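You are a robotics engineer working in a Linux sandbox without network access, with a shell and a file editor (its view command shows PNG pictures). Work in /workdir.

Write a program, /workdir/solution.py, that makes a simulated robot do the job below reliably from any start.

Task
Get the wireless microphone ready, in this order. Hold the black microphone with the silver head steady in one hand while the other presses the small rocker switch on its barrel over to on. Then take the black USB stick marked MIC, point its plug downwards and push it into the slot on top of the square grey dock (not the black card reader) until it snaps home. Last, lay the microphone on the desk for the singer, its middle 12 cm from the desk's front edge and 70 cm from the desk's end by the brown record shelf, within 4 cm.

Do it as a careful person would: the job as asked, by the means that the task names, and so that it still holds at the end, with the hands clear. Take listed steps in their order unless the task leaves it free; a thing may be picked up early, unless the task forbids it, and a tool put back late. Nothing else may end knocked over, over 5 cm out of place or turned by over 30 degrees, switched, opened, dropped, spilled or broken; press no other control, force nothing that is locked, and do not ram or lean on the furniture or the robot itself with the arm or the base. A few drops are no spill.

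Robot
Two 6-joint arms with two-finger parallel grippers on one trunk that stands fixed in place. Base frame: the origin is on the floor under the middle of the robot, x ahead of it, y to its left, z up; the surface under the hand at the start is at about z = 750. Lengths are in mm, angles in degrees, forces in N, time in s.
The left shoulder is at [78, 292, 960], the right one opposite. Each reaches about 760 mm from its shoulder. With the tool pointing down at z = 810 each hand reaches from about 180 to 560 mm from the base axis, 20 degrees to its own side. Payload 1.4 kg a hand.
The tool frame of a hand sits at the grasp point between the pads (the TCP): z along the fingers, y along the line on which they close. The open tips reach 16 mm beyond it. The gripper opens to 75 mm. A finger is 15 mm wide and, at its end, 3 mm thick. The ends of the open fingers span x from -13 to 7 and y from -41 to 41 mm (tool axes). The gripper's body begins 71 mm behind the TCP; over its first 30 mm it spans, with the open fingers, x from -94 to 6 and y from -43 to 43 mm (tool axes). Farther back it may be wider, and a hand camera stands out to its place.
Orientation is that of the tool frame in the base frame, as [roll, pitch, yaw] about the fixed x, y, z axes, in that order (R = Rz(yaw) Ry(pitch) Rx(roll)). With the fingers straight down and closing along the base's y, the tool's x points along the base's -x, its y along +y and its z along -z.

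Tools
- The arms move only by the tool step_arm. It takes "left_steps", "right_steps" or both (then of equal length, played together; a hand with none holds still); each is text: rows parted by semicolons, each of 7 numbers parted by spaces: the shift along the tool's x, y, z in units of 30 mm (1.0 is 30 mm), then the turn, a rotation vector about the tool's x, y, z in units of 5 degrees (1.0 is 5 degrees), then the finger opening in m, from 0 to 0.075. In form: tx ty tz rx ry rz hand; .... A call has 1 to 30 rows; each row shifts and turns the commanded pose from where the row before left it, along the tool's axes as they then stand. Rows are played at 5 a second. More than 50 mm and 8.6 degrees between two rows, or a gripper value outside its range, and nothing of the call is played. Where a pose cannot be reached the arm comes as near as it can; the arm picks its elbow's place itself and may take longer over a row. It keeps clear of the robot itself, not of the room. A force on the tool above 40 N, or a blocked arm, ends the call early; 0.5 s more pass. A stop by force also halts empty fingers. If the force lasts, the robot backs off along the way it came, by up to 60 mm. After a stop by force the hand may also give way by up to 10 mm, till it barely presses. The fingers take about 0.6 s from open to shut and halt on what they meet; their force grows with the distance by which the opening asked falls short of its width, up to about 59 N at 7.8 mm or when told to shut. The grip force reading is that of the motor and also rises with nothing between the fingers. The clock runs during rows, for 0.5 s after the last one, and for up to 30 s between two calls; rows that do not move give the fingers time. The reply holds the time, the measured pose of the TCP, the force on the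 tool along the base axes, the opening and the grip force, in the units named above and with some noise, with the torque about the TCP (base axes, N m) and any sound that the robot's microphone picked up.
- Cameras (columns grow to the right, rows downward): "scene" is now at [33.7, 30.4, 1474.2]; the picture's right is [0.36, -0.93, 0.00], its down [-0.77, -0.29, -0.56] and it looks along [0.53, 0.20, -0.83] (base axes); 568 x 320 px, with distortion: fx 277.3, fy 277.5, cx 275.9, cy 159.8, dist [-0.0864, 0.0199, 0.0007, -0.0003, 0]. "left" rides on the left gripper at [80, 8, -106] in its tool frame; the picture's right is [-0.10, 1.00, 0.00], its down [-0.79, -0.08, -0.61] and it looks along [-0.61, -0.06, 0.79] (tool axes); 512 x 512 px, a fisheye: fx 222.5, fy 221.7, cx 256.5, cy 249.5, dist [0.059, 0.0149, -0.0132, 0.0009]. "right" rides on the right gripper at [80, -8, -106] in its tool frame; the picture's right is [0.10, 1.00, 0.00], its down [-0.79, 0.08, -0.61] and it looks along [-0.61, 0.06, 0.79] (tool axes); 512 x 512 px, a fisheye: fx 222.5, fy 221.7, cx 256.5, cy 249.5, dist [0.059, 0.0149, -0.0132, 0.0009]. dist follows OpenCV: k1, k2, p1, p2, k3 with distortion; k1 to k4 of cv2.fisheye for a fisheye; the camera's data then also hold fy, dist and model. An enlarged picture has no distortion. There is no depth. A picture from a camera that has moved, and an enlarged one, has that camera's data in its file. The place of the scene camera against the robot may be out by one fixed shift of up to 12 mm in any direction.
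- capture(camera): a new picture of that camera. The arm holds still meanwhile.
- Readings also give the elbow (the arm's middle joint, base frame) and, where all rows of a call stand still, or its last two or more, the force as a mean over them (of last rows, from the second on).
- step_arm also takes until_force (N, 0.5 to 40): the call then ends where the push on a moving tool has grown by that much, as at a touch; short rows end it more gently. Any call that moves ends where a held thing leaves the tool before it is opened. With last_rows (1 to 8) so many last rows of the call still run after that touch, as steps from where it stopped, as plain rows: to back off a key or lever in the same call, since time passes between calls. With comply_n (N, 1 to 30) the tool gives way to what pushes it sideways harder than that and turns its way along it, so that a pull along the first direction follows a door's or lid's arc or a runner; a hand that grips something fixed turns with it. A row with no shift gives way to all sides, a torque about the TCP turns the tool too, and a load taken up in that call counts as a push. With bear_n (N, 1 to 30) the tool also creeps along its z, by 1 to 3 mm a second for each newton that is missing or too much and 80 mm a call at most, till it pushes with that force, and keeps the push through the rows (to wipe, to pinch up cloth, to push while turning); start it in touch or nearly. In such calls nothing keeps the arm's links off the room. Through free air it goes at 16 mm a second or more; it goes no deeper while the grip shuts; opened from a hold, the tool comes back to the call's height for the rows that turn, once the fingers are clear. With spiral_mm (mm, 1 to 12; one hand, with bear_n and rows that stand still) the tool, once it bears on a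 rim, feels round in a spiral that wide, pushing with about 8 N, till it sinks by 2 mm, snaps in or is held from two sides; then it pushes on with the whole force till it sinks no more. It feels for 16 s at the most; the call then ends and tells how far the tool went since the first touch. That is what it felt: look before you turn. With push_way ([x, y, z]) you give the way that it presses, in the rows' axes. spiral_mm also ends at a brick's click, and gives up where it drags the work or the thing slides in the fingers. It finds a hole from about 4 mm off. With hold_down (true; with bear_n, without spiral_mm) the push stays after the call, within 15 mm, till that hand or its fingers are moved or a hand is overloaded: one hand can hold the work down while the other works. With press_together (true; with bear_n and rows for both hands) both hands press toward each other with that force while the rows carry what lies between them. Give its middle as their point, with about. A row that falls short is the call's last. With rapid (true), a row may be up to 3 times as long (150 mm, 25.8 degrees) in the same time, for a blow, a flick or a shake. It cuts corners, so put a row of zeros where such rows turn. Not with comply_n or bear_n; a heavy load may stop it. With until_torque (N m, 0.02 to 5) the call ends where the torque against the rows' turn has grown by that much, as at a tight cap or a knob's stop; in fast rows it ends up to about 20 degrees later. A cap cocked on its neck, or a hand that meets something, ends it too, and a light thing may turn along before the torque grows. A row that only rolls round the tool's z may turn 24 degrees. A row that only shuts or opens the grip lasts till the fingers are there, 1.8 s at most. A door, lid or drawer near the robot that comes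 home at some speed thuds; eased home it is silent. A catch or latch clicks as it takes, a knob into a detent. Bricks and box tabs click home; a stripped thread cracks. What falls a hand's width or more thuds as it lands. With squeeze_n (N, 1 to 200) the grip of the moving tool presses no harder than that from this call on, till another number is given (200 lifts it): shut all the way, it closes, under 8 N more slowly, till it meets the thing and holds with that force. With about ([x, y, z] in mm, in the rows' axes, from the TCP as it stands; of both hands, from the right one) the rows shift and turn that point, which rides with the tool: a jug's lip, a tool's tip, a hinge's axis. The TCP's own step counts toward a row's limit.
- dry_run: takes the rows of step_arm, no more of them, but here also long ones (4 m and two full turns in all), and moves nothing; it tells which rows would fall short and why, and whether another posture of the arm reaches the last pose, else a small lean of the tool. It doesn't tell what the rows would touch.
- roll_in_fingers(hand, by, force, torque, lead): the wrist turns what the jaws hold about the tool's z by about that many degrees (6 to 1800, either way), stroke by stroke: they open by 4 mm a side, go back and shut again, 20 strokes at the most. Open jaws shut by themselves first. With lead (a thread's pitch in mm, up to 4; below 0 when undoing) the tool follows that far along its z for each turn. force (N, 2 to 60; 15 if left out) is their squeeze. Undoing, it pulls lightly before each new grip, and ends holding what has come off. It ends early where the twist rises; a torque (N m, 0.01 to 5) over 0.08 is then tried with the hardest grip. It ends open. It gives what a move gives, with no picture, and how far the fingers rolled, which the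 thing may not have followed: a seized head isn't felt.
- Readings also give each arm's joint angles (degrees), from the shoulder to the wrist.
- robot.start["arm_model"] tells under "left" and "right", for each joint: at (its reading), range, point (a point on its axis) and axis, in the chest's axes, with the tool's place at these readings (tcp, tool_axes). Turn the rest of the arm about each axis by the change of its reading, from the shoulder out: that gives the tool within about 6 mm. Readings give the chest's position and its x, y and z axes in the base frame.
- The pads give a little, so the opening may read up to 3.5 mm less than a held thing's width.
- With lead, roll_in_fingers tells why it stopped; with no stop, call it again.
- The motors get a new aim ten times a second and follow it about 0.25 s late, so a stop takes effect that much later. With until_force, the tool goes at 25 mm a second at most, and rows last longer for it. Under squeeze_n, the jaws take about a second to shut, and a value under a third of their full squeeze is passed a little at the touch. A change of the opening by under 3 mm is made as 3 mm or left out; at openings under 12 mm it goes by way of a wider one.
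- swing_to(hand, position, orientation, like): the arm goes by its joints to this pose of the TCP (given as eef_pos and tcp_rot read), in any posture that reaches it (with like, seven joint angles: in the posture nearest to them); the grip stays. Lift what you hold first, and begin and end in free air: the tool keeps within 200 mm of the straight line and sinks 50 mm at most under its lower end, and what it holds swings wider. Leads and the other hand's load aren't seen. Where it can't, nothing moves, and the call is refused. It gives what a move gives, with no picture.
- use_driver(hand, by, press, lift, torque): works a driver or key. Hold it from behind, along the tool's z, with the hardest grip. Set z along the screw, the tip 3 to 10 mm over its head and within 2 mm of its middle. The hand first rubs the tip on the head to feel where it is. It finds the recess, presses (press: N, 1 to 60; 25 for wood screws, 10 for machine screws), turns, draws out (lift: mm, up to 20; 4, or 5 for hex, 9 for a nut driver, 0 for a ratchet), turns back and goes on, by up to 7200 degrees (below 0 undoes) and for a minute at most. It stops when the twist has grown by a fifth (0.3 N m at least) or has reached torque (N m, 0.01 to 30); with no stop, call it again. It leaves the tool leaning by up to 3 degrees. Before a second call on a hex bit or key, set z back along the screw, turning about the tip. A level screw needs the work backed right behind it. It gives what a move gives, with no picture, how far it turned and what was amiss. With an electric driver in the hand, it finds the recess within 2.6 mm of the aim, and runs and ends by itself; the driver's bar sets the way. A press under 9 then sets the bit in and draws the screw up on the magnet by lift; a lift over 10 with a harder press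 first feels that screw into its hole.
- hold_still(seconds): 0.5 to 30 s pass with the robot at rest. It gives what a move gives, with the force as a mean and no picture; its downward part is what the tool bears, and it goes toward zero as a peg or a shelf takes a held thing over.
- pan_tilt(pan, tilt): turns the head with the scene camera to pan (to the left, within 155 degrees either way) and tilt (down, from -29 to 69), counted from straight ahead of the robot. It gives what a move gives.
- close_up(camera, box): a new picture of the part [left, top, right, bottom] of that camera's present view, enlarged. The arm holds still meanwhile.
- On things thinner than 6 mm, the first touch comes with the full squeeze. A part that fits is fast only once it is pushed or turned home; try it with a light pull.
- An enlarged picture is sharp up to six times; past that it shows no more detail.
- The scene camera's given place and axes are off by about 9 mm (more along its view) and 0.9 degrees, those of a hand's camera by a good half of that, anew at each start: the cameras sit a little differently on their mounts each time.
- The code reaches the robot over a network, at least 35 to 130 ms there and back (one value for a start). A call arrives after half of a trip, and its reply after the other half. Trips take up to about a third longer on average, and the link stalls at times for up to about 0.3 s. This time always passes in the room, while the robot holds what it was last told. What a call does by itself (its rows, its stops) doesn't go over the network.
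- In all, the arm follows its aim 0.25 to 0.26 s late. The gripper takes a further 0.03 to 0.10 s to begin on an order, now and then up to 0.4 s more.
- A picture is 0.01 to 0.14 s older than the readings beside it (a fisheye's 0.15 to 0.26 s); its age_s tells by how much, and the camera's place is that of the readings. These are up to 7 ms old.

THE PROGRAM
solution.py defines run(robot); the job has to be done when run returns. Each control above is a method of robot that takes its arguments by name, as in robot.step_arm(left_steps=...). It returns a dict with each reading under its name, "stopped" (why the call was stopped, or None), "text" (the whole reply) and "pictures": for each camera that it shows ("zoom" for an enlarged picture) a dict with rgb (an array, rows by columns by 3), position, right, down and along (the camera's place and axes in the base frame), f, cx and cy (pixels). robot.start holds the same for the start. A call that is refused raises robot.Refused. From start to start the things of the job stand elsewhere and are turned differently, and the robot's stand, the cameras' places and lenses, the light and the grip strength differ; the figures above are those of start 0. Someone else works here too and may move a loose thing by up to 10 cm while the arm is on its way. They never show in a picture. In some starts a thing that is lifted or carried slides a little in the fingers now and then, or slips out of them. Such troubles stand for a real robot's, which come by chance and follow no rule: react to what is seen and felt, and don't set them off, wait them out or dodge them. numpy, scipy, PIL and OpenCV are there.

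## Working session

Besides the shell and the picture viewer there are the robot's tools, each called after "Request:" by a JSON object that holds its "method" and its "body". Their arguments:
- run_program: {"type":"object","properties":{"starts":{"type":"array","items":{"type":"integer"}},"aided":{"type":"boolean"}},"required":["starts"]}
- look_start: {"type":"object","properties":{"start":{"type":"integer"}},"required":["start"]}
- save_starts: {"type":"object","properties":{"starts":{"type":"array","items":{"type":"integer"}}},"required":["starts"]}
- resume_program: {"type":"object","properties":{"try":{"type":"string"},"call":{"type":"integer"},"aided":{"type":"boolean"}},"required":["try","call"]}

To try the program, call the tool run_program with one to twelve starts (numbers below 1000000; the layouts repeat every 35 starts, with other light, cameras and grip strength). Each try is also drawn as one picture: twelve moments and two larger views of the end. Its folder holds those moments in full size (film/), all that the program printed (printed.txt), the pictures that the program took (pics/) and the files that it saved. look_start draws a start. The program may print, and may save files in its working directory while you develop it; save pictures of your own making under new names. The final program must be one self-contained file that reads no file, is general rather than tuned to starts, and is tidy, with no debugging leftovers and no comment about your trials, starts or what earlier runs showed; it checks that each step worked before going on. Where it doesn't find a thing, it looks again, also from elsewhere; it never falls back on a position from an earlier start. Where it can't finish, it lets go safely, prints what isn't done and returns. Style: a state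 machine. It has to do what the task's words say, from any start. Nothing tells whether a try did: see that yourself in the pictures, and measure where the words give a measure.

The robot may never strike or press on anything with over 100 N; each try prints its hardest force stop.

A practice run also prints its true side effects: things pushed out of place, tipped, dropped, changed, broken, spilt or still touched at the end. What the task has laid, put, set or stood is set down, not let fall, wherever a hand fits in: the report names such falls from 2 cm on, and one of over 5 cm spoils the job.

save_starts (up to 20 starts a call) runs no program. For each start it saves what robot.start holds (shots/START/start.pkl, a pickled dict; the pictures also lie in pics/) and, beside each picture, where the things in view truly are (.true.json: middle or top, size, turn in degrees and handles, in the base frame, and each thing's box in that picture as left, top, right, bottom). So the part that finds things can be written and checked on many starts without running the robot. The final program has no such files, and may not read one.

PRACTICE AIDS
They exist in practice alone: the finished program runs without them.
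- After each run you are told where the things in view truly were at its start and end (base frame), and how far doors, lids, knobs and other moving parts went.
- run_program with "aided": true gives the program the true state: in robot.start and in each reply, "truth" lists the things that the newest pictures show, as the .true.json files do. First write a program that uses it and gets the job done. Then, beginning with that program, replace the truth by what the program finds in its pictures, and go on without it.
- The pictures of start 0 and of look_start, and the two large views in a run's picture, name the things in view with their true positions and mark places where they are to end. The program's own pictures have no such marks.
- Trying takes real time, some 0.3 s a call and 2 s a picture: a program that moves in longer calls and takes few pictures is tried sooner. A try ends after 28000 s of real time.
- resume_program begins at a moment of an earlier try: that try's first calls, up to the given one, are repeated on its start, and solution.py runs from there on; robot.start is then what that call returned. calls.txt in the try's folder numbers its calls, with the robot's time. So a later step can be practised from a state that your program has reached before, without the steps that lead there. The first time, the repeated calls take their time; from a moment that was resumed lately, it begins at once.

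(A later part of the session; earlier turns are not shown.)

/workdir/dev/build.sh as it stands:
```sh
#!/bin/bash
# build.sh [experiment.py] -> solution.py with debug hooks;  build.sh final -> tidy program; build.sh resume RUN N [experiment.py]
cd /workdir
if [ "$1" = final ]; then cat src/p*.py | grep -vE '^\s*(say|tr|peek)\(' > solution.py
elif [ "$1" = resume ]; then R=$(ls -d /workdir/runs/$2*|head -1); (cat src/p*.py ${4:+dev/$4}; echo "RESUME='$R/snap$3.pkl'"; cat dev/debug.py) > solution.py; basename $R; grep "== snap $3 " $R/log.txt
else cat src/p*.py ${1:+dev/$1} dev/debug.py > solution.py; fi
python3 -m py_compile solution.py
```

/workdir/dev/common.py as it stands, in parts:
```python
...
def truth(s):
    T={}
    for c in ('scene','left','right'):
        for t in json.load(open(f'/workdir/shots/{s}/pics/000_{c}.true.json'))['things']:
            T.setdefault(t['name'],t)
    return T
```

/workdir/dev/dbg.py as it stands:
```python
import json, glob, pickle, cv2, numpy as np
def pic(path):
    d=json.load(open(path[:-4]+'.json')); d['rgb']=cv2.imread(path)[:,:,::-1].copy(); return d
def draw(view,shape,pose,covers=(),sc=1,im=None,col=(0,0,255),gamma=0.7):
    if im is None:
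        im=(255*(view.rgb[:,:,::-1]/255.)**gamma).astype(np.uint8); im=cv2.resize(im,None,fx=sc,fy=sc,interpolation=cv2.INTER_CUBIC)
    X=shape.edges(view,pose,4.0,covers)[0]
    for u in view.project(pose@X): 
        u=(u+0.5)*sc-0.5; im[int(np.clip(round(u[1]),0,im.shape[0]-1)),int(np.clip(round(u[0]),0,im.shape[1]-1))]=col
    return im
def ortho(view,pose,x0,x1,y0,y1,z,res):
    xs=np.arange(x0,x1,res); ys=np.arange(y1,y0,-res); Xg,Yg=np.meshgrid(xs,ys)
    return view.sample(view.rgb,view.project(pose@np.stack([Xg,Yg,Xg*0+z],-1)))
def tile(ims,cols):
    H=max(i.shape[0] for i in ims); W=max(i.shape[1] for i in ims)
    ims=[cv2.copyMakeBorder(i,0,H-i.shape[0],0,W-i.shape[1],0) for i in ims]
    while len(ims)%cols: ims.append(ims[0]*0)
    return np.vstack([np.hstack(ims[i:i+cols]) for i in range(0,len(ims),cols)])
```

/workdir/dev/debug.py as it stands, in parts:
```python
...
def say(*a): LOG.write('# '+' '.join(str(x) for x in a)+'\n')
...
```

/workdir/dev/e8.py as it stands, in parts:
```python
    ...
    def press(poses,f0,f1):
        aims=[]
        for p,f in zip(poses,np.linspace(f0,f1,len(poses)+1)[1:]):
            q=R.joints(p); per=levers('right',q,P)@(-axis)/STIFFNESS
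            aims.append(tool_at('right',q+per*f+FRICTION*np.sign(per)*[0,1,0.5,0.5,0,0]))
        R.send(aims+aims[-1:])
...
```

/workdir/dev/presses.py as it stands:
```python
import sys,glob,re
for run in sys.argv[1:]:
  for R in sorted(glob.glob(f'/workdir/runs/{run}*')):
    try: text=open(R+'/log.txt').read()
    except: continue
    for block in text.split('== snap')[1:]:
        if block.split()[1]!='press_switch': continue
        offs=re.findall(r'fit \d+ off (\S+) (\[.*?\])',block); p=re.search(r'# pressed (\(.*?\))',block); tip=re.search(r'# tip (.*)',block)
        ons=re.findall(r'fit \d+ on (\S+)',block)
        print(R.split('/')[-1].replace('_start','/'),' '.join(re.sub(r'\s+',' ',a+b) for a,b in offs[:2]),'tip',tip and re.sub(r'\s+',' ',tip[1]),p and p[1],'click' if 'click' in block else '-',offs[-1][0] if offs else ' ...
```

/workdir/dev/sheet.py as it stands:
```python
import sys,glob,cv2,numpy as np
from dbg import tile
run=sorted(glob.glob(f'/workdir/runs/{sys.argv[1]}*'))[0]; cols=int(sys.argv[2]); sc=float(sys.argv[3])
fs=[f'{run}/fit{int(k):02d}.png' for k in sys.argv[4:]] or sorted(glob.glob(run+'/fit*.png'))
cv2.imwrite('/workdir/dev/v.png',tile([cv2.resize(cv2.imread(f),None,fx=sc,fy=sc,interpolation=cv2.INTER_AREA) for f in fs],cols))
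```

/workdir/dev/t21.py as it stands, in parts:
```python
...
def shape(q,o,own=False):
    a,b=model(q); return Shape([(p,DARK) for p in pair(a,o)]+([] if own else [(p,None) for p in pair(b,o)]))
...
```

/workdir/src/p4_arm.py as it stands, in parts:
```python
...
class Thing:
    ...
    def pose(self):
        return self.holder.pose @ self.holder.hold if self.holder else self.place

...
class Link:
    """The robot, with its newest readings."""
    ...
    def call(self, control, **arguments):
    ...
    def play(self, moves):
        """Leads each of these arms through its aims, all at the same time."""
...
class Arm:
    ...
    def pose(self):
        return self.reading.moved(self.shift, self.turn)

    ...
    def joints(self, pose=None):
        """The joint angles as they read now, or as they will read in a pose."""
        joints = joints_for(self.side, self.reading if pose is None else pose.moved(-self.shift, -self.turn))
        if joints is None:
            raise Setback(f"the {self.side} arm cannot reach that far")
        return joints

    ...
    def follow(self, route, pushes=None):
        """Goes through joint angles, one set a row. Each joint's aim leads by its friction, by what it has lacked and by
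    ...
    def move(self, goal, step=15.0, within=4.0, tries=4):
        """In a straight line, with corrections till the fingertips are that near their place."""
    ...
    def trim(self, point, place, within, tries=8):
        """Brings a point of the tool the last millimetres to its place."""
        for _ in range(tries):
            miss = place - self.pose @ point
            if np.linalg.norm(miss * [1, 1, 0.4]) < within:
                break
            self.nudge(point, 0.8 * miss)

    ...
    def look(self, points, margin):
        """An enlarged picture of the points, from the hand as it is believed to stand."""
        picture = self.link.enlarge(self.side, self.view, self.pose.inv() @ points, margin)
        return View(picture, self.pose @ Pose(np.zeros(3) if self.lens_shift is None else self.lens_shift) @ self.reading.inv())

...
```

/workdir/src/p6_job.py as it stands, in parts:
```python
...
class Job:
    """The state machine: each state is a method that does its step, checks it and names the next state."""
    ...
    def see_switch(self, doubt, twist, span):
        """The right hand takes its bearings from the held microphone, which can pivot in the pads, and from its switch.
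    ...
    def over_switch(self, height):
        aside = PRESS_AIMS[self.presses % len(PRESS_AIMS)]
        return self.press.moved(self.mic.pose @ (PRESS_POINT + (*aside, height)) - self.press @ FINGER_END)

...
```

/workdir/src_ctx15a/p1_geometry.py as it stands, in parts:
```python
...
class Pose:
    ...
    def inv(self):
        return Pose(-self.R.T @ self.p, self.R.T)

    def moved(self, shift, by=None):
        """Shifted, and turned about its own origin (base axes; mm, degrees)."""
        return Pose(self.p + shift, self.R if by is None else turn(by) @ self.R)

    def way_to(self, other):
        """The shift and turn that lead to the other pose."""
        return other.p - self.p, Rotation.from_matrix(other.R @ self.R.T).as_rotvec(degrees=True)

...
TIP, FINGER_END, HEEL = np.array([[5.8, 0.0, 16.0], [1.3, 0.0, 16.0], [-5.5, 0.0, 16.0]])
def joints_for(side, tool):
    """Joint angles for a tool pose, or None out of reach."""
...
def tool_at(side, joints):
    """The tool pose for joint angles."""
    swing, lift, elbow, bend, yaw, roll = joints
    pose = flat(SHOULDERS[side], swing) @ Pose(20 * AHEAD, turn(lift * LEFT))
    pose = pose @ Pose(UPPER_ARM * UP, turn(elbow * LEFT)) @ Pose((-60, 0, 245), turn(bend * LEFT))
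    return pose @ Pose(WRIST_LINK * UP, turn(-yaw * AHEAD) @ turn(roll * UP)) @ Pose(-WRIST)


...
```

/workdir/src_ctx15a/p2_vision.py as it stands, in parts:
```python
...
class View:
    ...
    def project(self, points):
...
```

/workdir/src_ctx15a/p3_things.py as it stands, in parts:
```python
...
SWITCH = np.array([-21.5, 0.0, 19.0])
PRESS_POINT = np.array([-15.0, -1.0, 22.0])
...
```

```bash
cd /workdir && awk '/== snap 4 /,/== snap 7 /' runs/089_start158/log.txt | cut -c1-190 | head -90
```

```text
== snap 4 offer_mic call 35 t 69.7
36 74.4 l n16  [442.9, 62.6, 796.3] [130.7, 46.3, 71.7] F[0.9, 0.2, -0.4] o31.6/59.9 
37 75.6 l n3  [443.2, 63.3, 795.9] [130.8, 46.4, 71.8] F[-1.6, -0.6, -1.5] o31.6/59.9 
# travel right 0 3 [166, 10]
38 81.2 r n25  [444.1, 16.8, 899.5] [168.7, 21.0, -158.6] F[-4.0, -2.4, -0.7] o2.6/0.0 
   fit 4 mic 0.91 [-6.9  2.5 -0.7] [4.  1.5 1.5]
   fit 5 mic 0.90 [ 1.   1.  -1.5] [0.4 0.2 0.5]
   fit 6 off 0.90 [ 0.2 -0.2 -0.3] [ 0.5 -1.6  0.3]
   fit 7 on 0.54 [-1.   1.9 -0.5] [-0. -0.  0.]
== snap 5 press_switch call 43 t 85.3
44 89.6 r n9  [433.6, 18.5, 861.8] [164.4, 21.4, -158.3] F[3.9, 2.5, -0.2] o2.6/0.1 
   fit 8 mic 0.93 [-0.7  1.8  1.1] [1.1 0.5 1. ]
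   fit 9 off 0.85 [-0.4 -0.9 -1.1] [-1.1  3.4 -0.6]
   fit 10 on 0.45 [-0.2  1.9  0.2] [  3.8 -11.9   2. ]
48 93.6 r n5  [437.9, 17.5, 845.3] [164.6, 20.9, -158.4] F[-4.5, -2.9, 0.8] o2.6/0.1 
49 94.8 r n3  [442.2, 19.2, 850.0] [164.0, 21.8, -158.3] F[2.1, 1.0, -1.2] o2.6/0.1 
   fit 11 mic 0.88 [-0.1  1.8  1.3] [0.1 0.1 0.1]
   fit 12 off 0.79 [ 0.4 -1.2 -0.4] [ 0.7 -2.4  0.4]
   fit 13 on 0.49 [-0.6  1.1 -0.4] [ 0.2 -0.8  0.1]
53 97.9 r n2  [442.8, 21.1, 853.0] [163.8, 22.4, -158.3] F[5.1, 4.7, -0.5] o2.6/0.1 
54 98.9 r n2  [442.2, 18.7, 850.0] [163.8, 22.4, -158.4] F[4.4, 3.3, -0.5] o2.6/0.1 
55 99.9 r n2  [440.8, 18.8, 847.7] [163.8, 22.3, -158.3] F[4.7, 3.2, -0.2] o2.6/0.1 
# tip [-0.6  2.   6.7]
56 101.7 r n6  [444.3, 19.5, 841.0] [164.1, 21.5, -158.2] F[-4.5, -2.4, 0.3] o2.6/0.1 
57 102.7 l n2  [443.0, 62.5, 796.5] [130.7, 46.4, 71.6] F[-0.2, 0.1, -3.3] o31.6/60.8 
58 103.7 l n2  [443.7, 63.2, 796.7] [130.6, 46.5, 71.7] F[0.5, -0.3, -2.5] o31.6/60.0 
59 104.7 l n2  [443.6, 63.5, 796.4] [130.7, 46.4, 71.7] F[1.2, -1.3, -3.7] o31.6/60.2 
60 105.7 l n2  [444.1, 64.1, 796.5] [130.7, 46.3, 72.0] F[0.8, -1.6, -3.0] o31.6/59.2 
61 106.7 l n2  [444.3, 64.5, 796.4] [130.7, 46.3, 72.0] F[-0.4, -0.4, -4.0] o31.6/60.2 
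62 107.7 l n2  [443.7, 63.6, 796.3] [130.7, 46.2, 72.0] F[0.5, 0.1, -2.8] o31.6/60.1 
63 109.9 r n8  [430.2, 19.3, 877.6] [163.7, 21.9, -158.5] F[2.3, 1.1, -1.7] o2.6/0.0 
   fit 14 mic 0.95 [ 0.5  2.6 -2.3] [3.9 1.9 3.8]
   fit 15 off 0.78 [ 0.6 -0.7  0. ] [ 0.7 -1.8  0.1]
   fit 16 on 0.47 [-1.   1.9 -0.3] [-0.1  0.2 -0. ]
== snap 6 press_switch call 66 t 111.0
67 114.1 r n5  [433.1, 16.7, 862.7] [164.6, 21.8, -157.2] F[-2.9, -1.4, 1.0] o2.6/0.1 
   fit 17 mic 0.95 [ 0.1 -0.6 -0.3] [-0.5 -0.2 -0.6]
   fit 18 off 0.77 [-0.8 -1.5 -1.7] [-2.7  7.  -0.6]
   fit 19 on 0.47 [-0.9 -1.2 -1.3] [-2.7  7.  -0.6]
71 118.1 r n5  [440.5, 16.9, 846.9] [164.5, 21.5, -157.4] F[-5.5, -3.0, 0.5] o2.6/0.1 
   fit 20 mic 0.92 [0.4 2.8 1.4] [-0.1 -0.  -0.2]
   fit 21 off 0.71 [ 0.2 -1.6 -0.7] [ 1.3 -3.7  0.4]
   fit 22 on 0.45 [-0.7  1.  -0.6] [ 1.1 -3.   0.3]
75 121.1 r n2  [442.9, 17.0, 847.4] [164.4, 22.0, -157.5] F[-2.2, -0.9, 1.0] o2.6/0.0 
76 122.1 r n2  [443.6, 18.7, 847.4] [164.3, 22.4, -157.4] F[1.2, -0.3, 1.2] o2.6/0.0 
77 123.1 r n2  [441.8, 16.2, 845.2] [164.4, 21.9, -157.4] F[2.6, 1.3, 0.1] o2.6/0.0 
# tip [ 0.6 -0.1  6.3]
78 124.9 r n6  [445.5, 17.7, 839.5] [164.3, 21.9, -157.8] F[-3.4, -2.0, 1.0] o2.6/0.1 
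79 125.9 l n2  [443.6, 62.6, 796.8] [130.5, 46.4, 71.5] F[0.8, 0.0, -3.8] o31.6/59.8 
80 126.9 l n2  [443.6, 62.8, 796.6] [130.6, 46.4, 71.6] F[-0.6, 1.4, -2.8] o31.6/59.6 
81 127.9 l n2  [443.5, 63.0, 796.3] [130.7, 46.5, 71.7] F[0.3, -0.7, -0.4] o31.6/60.3 
82 128.9 l n2  [444.5, 63.8, 796.6] [130.6, 46.3, 71.9] F[-0.7, 0.7, -3.2] o31.6/59.4 
83 129.9 l n2  [444.6, 64.6, 796.3] [130.7, 46.3, 72.1] F[0.9, -1.5, -3.4] o31.6/59.6 
84 130.9 l n2  [443.4, 63.9, 795.2] [131.1, 46.3, 72.2] F[-2.0, 1.0, 0.1] o31.6/60.5 
85 133.1 r n8  [431.2, 14.8, 873.5] [164.4, 21.5, -157.7] F[2.4, 0.2, -1.7] o2.6/0.1 
   fit 23 mic 0.94 [-0.1  2.2  0. ] [2.8 1.2 1.9]
   fit 24 off 0.74 [ 0.2 -1.4 -0.6] [ 0.5 -1.4  0.1]
   fit 25 on 0.43 [0.1 2.2 0.9] [  6.4 -15.8   0.5]
== snap 7 press_switch call 88 t 134.2
```

```bash
cd /workdir && python3 dev/presses.py 089 | cut -c1-170; python3 dev/sheet.py 089_start158 4 0.75 0 1 11 12 20 21 30 39
```

```text
089/150 0.75[-1.2 -1.1 -0.8] 0.79[-0.5 -1.5 -0.4] tip [-1.2 2.2 4. ] None - 0.73 0.47
089/150 0.76[-1.4 -1.2 -1. ] 0.74[-0.5 -1.5 -0.5] tip [-0.8 -0.2 3.9] None - 0.72 0.48
089/150 0.79[-1.4 -1.2 -1.1] 0.77[-0.5 -1.4 -0.7] tip [-1.4 4.1 4.2] None click 0.55 0.80
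089/151 0.92[ 0.6 -0. -0.2] 0.99[ 0.2 -0.1 -0.2] tip [-0.4 2.1 6.1] None click 0.63 0.87
089/152 0.79[-0.8 -1.6 -1. ] 0.87[ 0. -1.9 -0.3] tip [-1. 1.8 4.5] None - 0.81 0.55
089/152 0.76[-0.4 -2.2 -0.7] 0.79[ 0.4 -1.9 -0.2] tip [ 0.1 -1.2 3.9] None - 0.71 0.57
089/152 0.75[-0.6 -1.9 -1. ] 0.83[ 0.2 -1.8 -0.6] tip [-1.9 4. 5.1] None - 0.74 0.56
089/152 0.84[-0.1 -2.1 -0.7] 0.83[ 0.4 -1.7 -0.4] tip [ 1.9 -0. 4. ] None - 0.83 0.60
089/152 0.81[-0.8 -2.1 -1.2] 0.84[ 0.3 -2.5 -0.5] tip [-0.3 2.5 4.8] None click 0.77 0.53
089/152 0.81[-0.4 -2.3 -1. ] 0.83[ 0.3 -2.3 -0.4] tip [-0.2 -0.8 5.7] None - 0.74 0.56
089/152 0.80[-0.4 -2.1 -1.1] 0.77[ 0.6 -2.1 -0.5] tip [-1.8 3. 4.9] None click 0.64 0.90
089/153 0.86[-1.1 -0.7 -1.4] 0.78[-0.6 -0.9 -1.2] tip [-0.2 2.4 6.6] None click 0.48 0.83
089/154 0.87[-0.7 -0.9 -1. ] 0.74[-0. -1.2 -0.2] tip [-0.7 0.9 5.4] None - 0.86 0.50
089/154 0.83[-0.8 -0.3 -1.1] 0.70[-0.2 -0.9 -0.5] tip [-0.7 -0.1 7.2] None click 0.55 0.89
089/155 0.74[-0.9 -1.6 -1.4] 0.70[-0.2 -1.6 -1. ] tip [-0.7 1.9 7. ] None click 0.52 0.85
089/156 0.88[-0.3 0.2 -1.2] 0.87[-0.1 0.3 -1.1] tip [-0.3 0.5 5.2] None click 0.64 0.87
089/157 0.86[-0.3 -0. -0.8] 0.81[ 0.3 -0.7 -0.3] tip [-0.4 2. 5.3] None click 0.58 0.86
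089/158 0.85[-0.4 -0.9 -1.1] 0.79[ 0.4 -1.2 -0.4] tip [-0.6 2. 6.7] None - 0.78 0.47
089/158 0.77[-0.8 -1.5 -1.7] 0.71[ 0.2 -1.6 -0.7] tip [ 0.6 -0.1 6.3] None - 0.74 0.43
089/158 0.76[ 0.6 -1.3 -0.1] 0.64[ 0.9 -1.3 -0. ] tip [-1.5 4.1 6.7] None - 0.72 0.49
089/158 0.73[-0.4 -1.5 -1.4] 0.72[ 0.2 -1.7 -0.9] tip [1.8 1.1 6. ] None - 0.81 0.44
089/158 0.77[ 0.1 -0.7 -0.6] 0.88[ 0.2 -1.1 -0.1] tip [-1.1 1.9 6.5] None - 0.81 0.51
089/158 0.79[-0.3 -0.9 -1.4] 0.86[ 0.3 -1.2 -0.5] tip [-0. -0.5 6.2] None - 0.77 0.50
089/158 0.82[-0.2 -1. -1.2] 0.82[ 0.6 -0.8 -0.6] tip [-1.7 5.7 6.5] None click 0.80 0.51
089/158 0.83[-0.5 -0.8 -1.2] 0.86[ 0.3 -0.5 -0.7] tip [1.7 1.6 6.1] None click 0.80 0.45
089/158 0.81[-0.2 -0.9 -1.3] 0.72[ 0.2 -1.3 -0.4] tip [-0.3 1.8 5.5] None - 0.77 0.45
089/158 0.82[-0.2 -1. -1.3] 0.77[ 0.4 -1.5 -0.5] tip [ 0.3 -0.8 5.9] None - 0.78 0.49
089/158 0.72[-0.2 -1.4 -1.5] 0.79[ 0.3 -1.4 -1.4] tip [-1.1 3.3 6.4] None - 0.76 0.49
089/158 0.75[-0.1 -1.4 -1.4] 0.71[ 0.8 -1.3 -0.6] tip [2. 1.2 6.2] None - 0.75 0.55
089/158 0.83[-0.2 -0.8 -1.2] 0.92[ 0.2 -1.1 -0.4] tip [-0.5 1.6 5.9] None - 0.72 0.52
089/158 0.84[-0.4 -1. -1.7] 0.88[ 0.2 -0.6 -1.3] tip [-0.3 -0.6 7.7] None - 0.74 0.54
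089/158 0.85[ 0.1 -0.4 -0.5] 0.81[ 0.5 -0.5 -0.5] tip [-0.8 3.4 5.5] None - 0.86 0.50
089/158 0.80[-0.4 -0.7 -1.3] 0.83[-0.3 -0.4 -1.3] tip [2. 2.1 6.6] None click 0.62 0.84
089/159 0.84[ 0.1 -0.8 -0.5] 0.94[ 0.3 -0.6 -1.1] tip [-1.4 1.3 3.2] None click 0.51 0.85
```

View /workdir/dev/v.png

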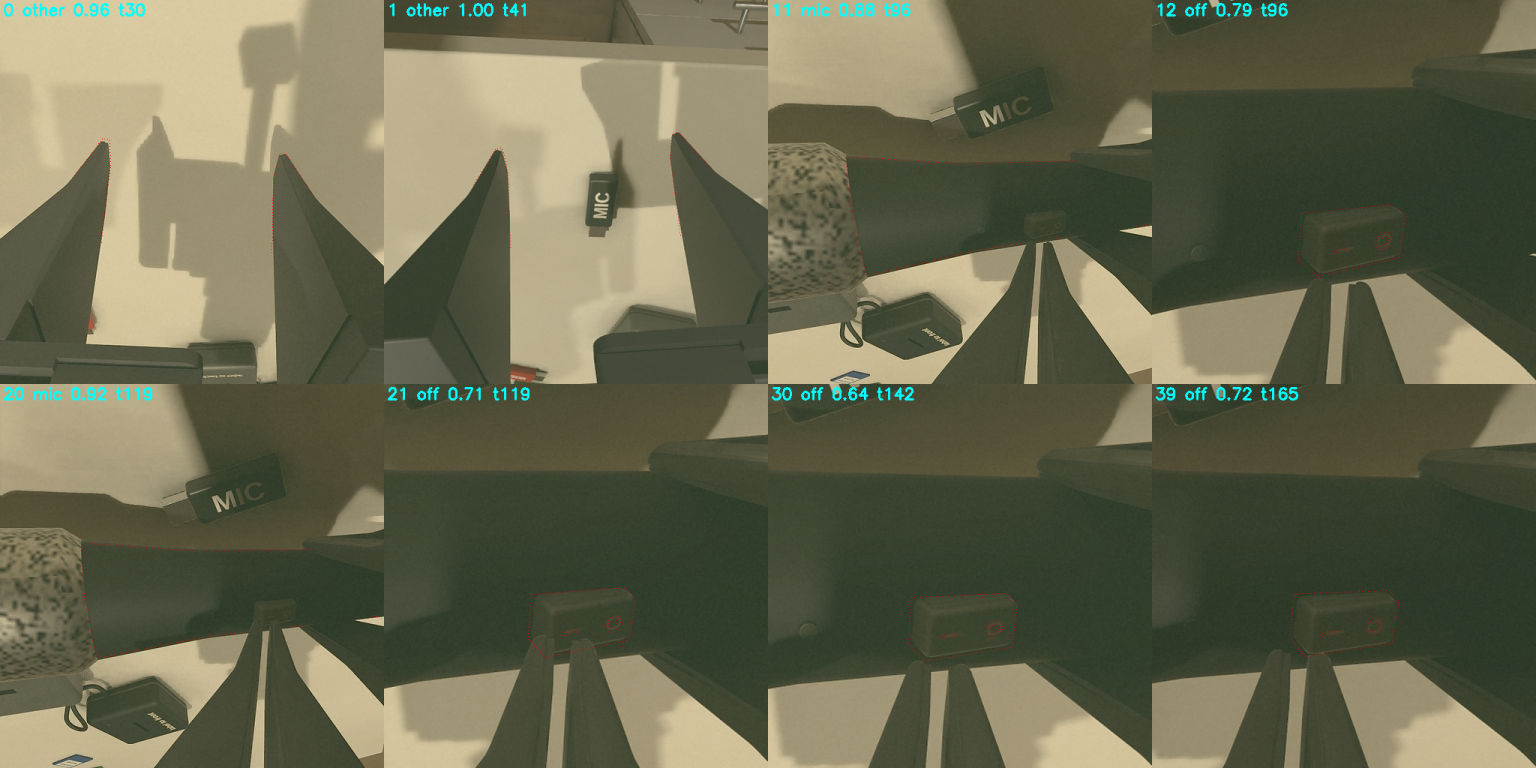

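```bash
cd /workdir && grep -n "heard" runs/089_start158/log.txt runs/089_start152/log.txt | cut -c1-220; sed -n '/def press_switch/,/def return_mic/p' src/p6_job.py; grep -n "FINGER_END\|^TIP\|^HEEL\|STIFFNESS =\|FRICTION =" src/p1*
```

```text
runs/089_start158/log.txt:265:228 325.0 l n2  [432.7, 86.0, 799.4] [132.1, 46.4, 74.5] F[-0.1, -0.4, -7.6] o31.6/60.5 ['heard: click']
runs/089_start158/log.txt:288:249 347.3 l n2  [433.3, 85.1, 801.0] [131.5, 46.6, 73.9] F[1.2, -0.9, -5.5] o31.9/59.9 ['heard: click']
runs/089_start158/log.txt:577:500 696.5 l n2  [454.1, 60.5, 799.0] [130.5, 45.7, 73.1] F[0.1, -0.3, -3.0] o31.6/59.7 ['heard: click']
runs/089_start158/log.txt:745:640 939.5 r n16  [596.5, -56.9, 809.0] [179.9, 59.9, -150.4] F[-0.1, 0.3, 0.8] o18.0/59.6 ['heard: snap']
runs/089_start152/log.txt:247:206 325.5 l n2  [382.5, 89.6, 802.2] [167.3, 57.2, 98.1] F[1.0, -0.1, -3.3] o31.5/59.2 ['heard: click']
runs/089_start152/log.txt:295:250 374.3 l n2  [382.5, 90.4, 801.9] [167.7, 57.1, 98.6] F[0.6, -1.5, -3.1] o31.4/58.8 ['heard: click']
runs/089_start152/log.txt:473:393 601.4 r n11  [532.5, -62.8, 807.1] [172.9, 42.9, -137.4] F[6.0, 2.8, -1.4] o18.1/59.5 ['heard: snap']
    def press_switch(self):
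        left, right = self.left, self.right
        for doubt, height, span in ((20, 25, 24), (10, 9, 0)):
            right.move(self.over_switch(height), step=6, tries=3)
            self.see_switch(doubt, doubt / 8, span)
        right.trim(FINGER_END, self.over_switch(6) @ FINGER_END, 1.2, tries=4)
        say("tip", self.mic.pose.inv() @ (right.pose @ FINGER_END) - PRESS_POINT)
        self.link.sounds = ""
        right.follow([right.joints(self.over_switch(height)) for height in (4, 2, 0, -1)])
        holding, touching = joints_for("left", left.aim), joints_for("right", right.aim)

        def squeeze(*pushes):
            """Both hands share the push. It goes into the switch and toward its end, which both help to tip it."""
            forces = [self.mic.pose.R @ (along, 0, -into) for into, along in pushes]
            self.link.play({right: [tool_at("right", touching + right.push(FINGER_END, force)) for force in forces],
                            left: [tool_at("left", holding - left.push(left.hold @ PRESS_POINT, force)) for force in forces]})

        for push in (0.7, 0.2), (1.2, 0.7), (1.6, 1.3), (2.0, 1.9), (2.5, 2.4):
            squeeze(push, push)
            if "click" in self.link.sounds:
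                break
        tr(self, f"pressed {push}", "right")
        squeeze(np.divide(push, 2), (0, 0))
        right.move(self.over_switch(40), step=8, tries=2)
        off_fit, on_fit = self.see_switch(25, 7, 24)
        self.switched = on_fit > off_fit + (0 if "click" in self.link.sounds else 0.2)
        self.presses += 1
        if not self.switched and self.presses % len(PRESS_AIMS) == 0:
            raise Setback("the switch has not gone over")
        return self.return_mic if self.switched else self.press_switch

    def return_mic(self):
79:STIFFNESS = np.array([80, 80, 80, 10, 10, 10]) * 1000 * np.radians(1) ** 2  # N mm for each square degree
80:FRICTION = np.array([0.12, 0.75, 0.25, 0.2, 0.2, 0.3])  # degrees that a joint trails before it moves
83:TIP, FINGER_END, HEEL = np.array([[5.8, 0.0, 16.0], [1.3, 0.0, 16.0], [-5.5, 0.0, 16.0]])
```

```bash
cd /workdir && cat > dev/e92.py <<'EOF'
_play=Link.play
SHOTS=[]
def shoot(job,tag):
    ims=[]
    for arm in (job.right,job.left):
        v=arm.look((job.mic.pose@(SWITCH))[None],22)
        im=v.rgb[:,:,::-1].astype(float); lo,hi=np.percentile(im[128:384,128:384],[1,97]); im=np.clip((im-lo*0.8)/(hi*1.2-lo*0.8),0,1)**0.8*255
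        im=np.ascontiguousarray(im.astype(np.uint8))
        for p,c in ((job.mic.pose@PRESS_POINT,(0,0,255)),(job.right.pose@FINGER_END,(0,255,0))):
            u=v.project(p); cv2.circle(im,(int(u[0]),int(u[1])),3,c,-1)
        t=job.link.truth.get('microphone switch',{})
        cv2.putText(im,f'{tag} {t.get("now")}',(4,24),0,0.8,(255,255,0),2); ims.append(cv2.resize(im,(320,320),interpolation=cv2.INTER_AREA))
    say('shot',tag,t.get('now'),t.get('centre'),job.link.truth['wireless microphone']['tilt'],'tip',job.mic.pose.inv()@(job.right.pose@FINGER_END)-PRESS_POINT)
    SHOTS.append(np.vstack(ims)); cv2.imwrite(f'press{job.presses}.png',np.hstack(SHOTS))
def press_switch(self):
    left, right = self.left, self.right
    SHOTS.clear()
    for doubt, height, span in ((20, 25, 24), (10, 9, 0)):
        right.move(self.over_switch(height), step=6, tries=3)
        self.see_switch(doubt, doubt / 8, span)
    right.trim(FINGER_END, self.over_switch(6) @ FINGER_END, 1.2, tries=4)
    self.link.sounds = ""
    right.follow([right.joints(self.over_switch(height)) for height in (4, 2, 0, -1)])
    shoot(self,'touch')
    holding, touching = joints_for("left", left.aim), joints_for("right", right.aim)
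    def squeeze(*pushes):
        forces = [self.mic.pose.R @ (along, 0, -into) for into, along in pushes]
        self.link.play({right: [tool_at("right", touching + right.push(FINGER_END, force)) for force in forces],
                        left: [tool_at("left", holding - left.push(left.hold @ PRESS_POINT, force)) for force in forces]})
    for push in (0.7, 0.2), (1.2, 0.7), (1.6, 1.3), (2.0, 1.9), (2.5, 2.4):
        squeeze(push, push)
        if push[0]>0.8: shoot(self,str(push))
        if "click" in self.link.sounds:
            break
    squeeze(np.divide(push, 2), (0, 0))
    right.move(self.over_switch(40), step=8, tries=2)
    off_fit, on_fit = self.see_switch(25, 7, 24)
    self.switched = on_fit > off_fit + (0 if "click" in self.link.sounds else 0.2)
    self.presses += 1
    return None if self.switched or self.presses>=3 else self.press_switch
Job.press_switch=press_switch
EOF
dev/build.sh resume 089_start158 5 e92.py
```

```text
089_start158
== snap 5 press_switch call 43 t 85.3
```

Request:
{"method": "resume_program", "body": {"try": "089_start158", "call": 43, "aided": true}}

```text
start 158: the program ran to its end; ended at 138 s after 60 calls; force stops 0; side effects: microphone is still touched; picture: runs/090_start158/film.png
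truly, at the start (base frame, mm): wireless microphone middle [557.0, 137.0, 772.0], turned -135.0 degrees; microphone switch middle [552.0, 159.0, 787.0], turned to -10.0 degrees (shut -10.0, open 10.0); usb dock middle [605.0, -49.0, 764.0], turned -61.0 degrees; desk front top [173.0, -315.0, 750.0], turned -135.0 degrees; pitch wheel middle [417.0, -368.0, 790.0], turned to -0.0 degrees (shut -40.0, open 40.0); modulation wheel middle [396.0, -389.0, 790.0], turned to -0.0 degrees (shut 0.0, open 80.0); volume slider middle [374.0, -412.0, 813.0], slid to 22.0 (shut 0.0, open 44.0); octave down button middle [461.0, -409.0, 807.0], slid to -0.0 (shut 0.0, open 2.0); octave up button middle [440.0, -431.0, 807.0], slid to -0.0 (shut 0.0, open 2.0); first octave c key middle [358.0, -442.0, 799.0], turned to -0.0 degrees (shut 0.0, open 3.0); midi keyboard power switch middle [418.0, -454.0, 808.0], turned to 10.0 degrees (shut -10.0, open 10.0); first octave d key middle [341.0, -462.0, 799.0], turned to -0.0 degrees (shut 0.0, open 3.0); first octave c sharp key middle [373.0, -473.0, 804.0], turned to -0.0 degrees (shut 0.0, open 3.0); first octave e key middle [322.0, -480.0, 799.0], turned to -0.0 degrees (shut 0.0, open 3.0); first octave d sharp key middle [353.0, -494.0, 804.0], turned to -0.0 degrees (shut 0.0, open 3.0); first octave f key middle [307.0, -493.0, 799.0], turned to -0.0 degrees (shut 0.0, open 3.0)
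truly, at the end (base frame, mm): wireless microphone middle [459.0, 13.0, 799.0], turned 19.0 degrees; microphone switch middle [445.0, 32.0, 815.0], turned to 10.0 degrees (shut -10.0, open 10.0); usb dock middle [605.0, -49.0, 764.0], turned -61.0 degrees; desk front top [173.0, -315.0, 750.0], turned -135.0 degrees; microphone receiver middle [445.0, 21.0, 754.0], turned -135.0 degrees; reader cord middle [643.0, -1.0, 766.0]; card reader middle [658.0, 49.0, 763.0], turned -135.0 degrees; usb stick middle [580.0, -204.0, 754.0], turned -65.0 degrees; usb stick middle [620.0, -224.0, 754.0], turned -57.0 degrees; usb stick middle [617.0, -270.0, 754.0], turned -35.0 degrees; memory card middle [811.0, 25.0, 751.0], turned -125.0 degrees; usb stick middle [597.0, -316.0, 754.0], turned -73.0 degrees; pitch wheel middle [417.0, -368.0, 790.0], turned to -0.0 degrees (shut -40.0, open 40.0); modulation wheel middle [396.0, -389.0, 790.0], turned to -0.0 degrees (shut 0.0, open 80.0); memory card middle [852.0, 51.0, 751.0], turned -150.0 degrees; volume slider middle [374.0, -412.0, 813.0], slid to 22.0 (shut 0.0, open 44.0)
truly, parts that move: microphone switch turns from -10 (shut) to 10 (open) degrees: -10 at the start, -10 to 10 on the way, 10 at the end; pitch wheel turns from -40 (shut) to 40 (open) degrees: -0 at the start, -0 to -0 on the way, -0 at the end; modulation wheel turns from 0 (shut) to 80 (open) degrees: -0 at the start, -0 to -0 on the way, -0 at the end; volume slider slides from 0 (shut) to 44 (open) mm: 22 at the start, 22 to 22 on the way, 22 at the end; octave down button slides from 0 (shut) to 2 (open) mm: -0 at the start, -0 to -0 on the way, -0 at the end; octave up button slides from 0 (shut) to 2 (open) mm: -0 at the start, -0 to -0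 on the way, -0 at the end; first octave c key turns from 0 (shut) to 3 (open) degrees: -0 at the start, -0 to -0 on the way, -0 at the end; midi keyboard power switch turns from -10 (shut) to 10 (open) degrees: 10 at the start, 10 to 10 on the way, 10 at the end
done: switch the microphone on
NOT done: plug the MIC stick into the dock
NOT done: lay the microphone at the singer's place
```

```bash
cd /workdir && grep -E "shot|heard" runs/090*/log.txt | cut -c1-200; python3 -c "
import cv2,glob,numpy as np
ims=[cv2.imread(f) for f in sorted(glob.glob('runs/090*/press*.png'))]
ims=[np.pad(i,((0,0),(0,1600-i.shape[1]),(0,0))) for i in ims]
cv2.imwrite('dev/v.png',np.vstack(ims))"
```

```text
# shot touch -9.8 [443.0, 32.0, 818.0] 84 tip [-1.3  4.7  0.4]
# shot (1.2, 0.7) -9.3 [444.0, 32.0, 818.0] 84 tip [ 0.   5.  -0.4]
# shot (1.6, 1.3) -9.3 [444.0, 32.0, 817.0] 87 tip [ 2.6  4.3 -1.9]
# shot (2.0, 1.9) -10.0 [445.0, 32.0, 816.0] 88 tip [ 9.8  3.6 -6.6]
# shot (2.5, 2.4) -10.0 [446.0, 32.0, 816.0] 88 tip [12.3  4.  -7.4]
# shot touch -10.0 [445.0, 32.0, 816.0] 89 tip [-0.3  1.4  0.4]
# shot (1.2, 0.7) -9.0 [445.0, 32.0, 815.0] 89 tip [ 0.1  1.8 -0.9]
96 131.6 l n2  [443.3, 64.0, 795.1] [131.2, 46.2, 72.4] F[0.0, -0.3, -1.8] o31.6/60.1 ['heard: click']
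# shot (1.6, 1.3) 10.0 [446.0, 32.0, 815.0] 89 tip [ 5.6  1.9 -3.2]
```

View /workdir/dev/v.png

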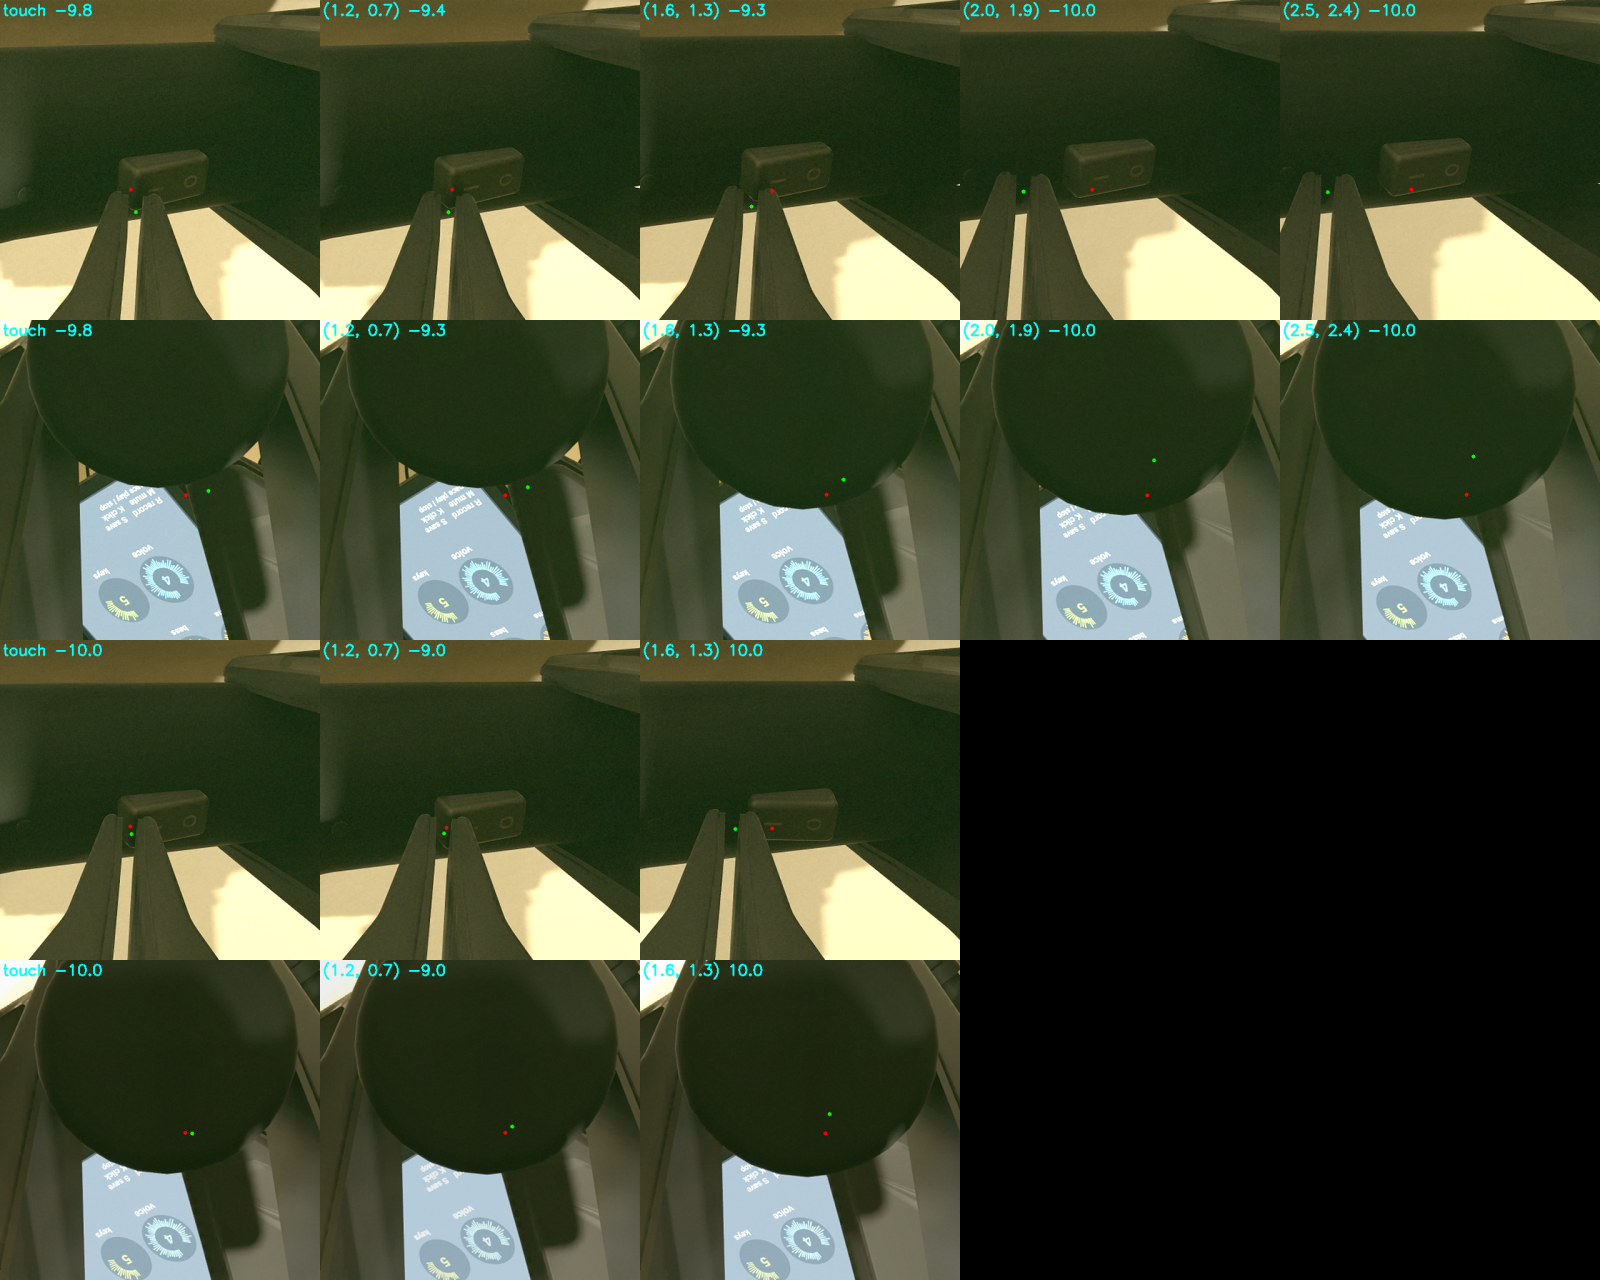

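```bash
cd /workdir && cat > dev/e93.py <<'EOF'
OLD=((0.7, 0.2), (1.2, 0.7), (1.6, 1.3), (2.0, 1.9), (2.5, 2.4))
NEW=((0.8,0.2),(1.4,0.5),(1.9,0.8),(2.3,1.2),(2.6,1.8),(2.8,2.6))
VARIANTS=[((-0.5,2),OLD),((1,0),NEW),((-3.5,0),NEW),((-3.5,0),OLD),((-1,0),NEW)]
AIM=[(0,0)]
def over_switch(self,height): return self.press.moved(self.mic.pose @ (PRESS_POINT + (*AIM[0], height)) - self.press @ FINGER_END)
Job.over_switch=over_switch
def state(self):
    self.link.call('capture',camera='right'); t=self.link.truth
    return t['microphone switch']['now'],t['wireless microphone']['tilt']
def one(self,aim,pushes):
    left, right = self.left, self.right
    AIM[0]=aim
    for doubt, height, span in ((20, 25, 24), (10, 9, 0)):
        right.move(self.over_switch(height), step=6, tries=3)
        self.see_switch(doubt, doubt / 8, span)
    right.trim(FINGER_END, self.over_switch(6) @ FINGER_END, 1.2, tries=4)
    self.link.sounds = ""
    right.follow([right.joints(self.over_switch(height)) for height in (4, 2, 0, -1)])
    tip=self.mic.pose.inv()@(right.pose@FINGER_END)-PRESS_POINT; before=self.mic.pose
    holding, touching = joints_for("left", left.aim), joints_for("right", right.aim)
    def squeeze(*pushes):
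        forces = [self.mic.pose.R @ (along, 0, -into) for into, along in pushes]
        self.link.play({right: [tool_at("right", touching + right.push(FINGER_END, force)) for force in forces],
                        left: [tool_at("left", holding - left.push(left.hold @ PRESS_POINT, force)) for force in forces]})
    trail=[]
    for push in pushes:
        squeeze(push, push); trail.append(np.round((self.mic.pose.inv()@(right.pose@FINGER_END)-PRESS_POINT)[[0,2]],1).tolist())
        if "click" in self.link.sounds: break
    mid=state(self)[0] if "click" in self.link.sounds else None
    squeeze(np.divide(push, 2), (0, 0))
    right.move(self.over_switch(40), step=8, tries=2)
    self.see_switch(25, 7, 24)
    now=state(self)[0]
    return now,f'aim {aim} landed {tip} push {push} click {mid} now {now} pivot {(before.way_to(self.mic.pose)[1]@before.R)[1]:.1f} {trail}'
Job.cycle=0
def press_switch(self):
    v=self.cycle%len(VARIANTS); self.cycle+=1
    now,text=one(self,*VARIANTS[v]); say('RESULT',v,text)
    for k in range(6):
        if now<0: break
        now,text=one(self,(-12+(k%3-1)*1.5,0),[(a,-b) for a,b in NEW]); say('BACK',text)
    if now>0 or self.cycle>=10: return None
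    return self.return_mic
def offer_mic(self,f=Job.offer_mic):
    f(self); self.switched=False; return self.press_switch
Job.press_switch=press_switch; Job.offer_mic=offer_mic
EOF
dev/build.sh e93.py
```

```text
(no output)
```

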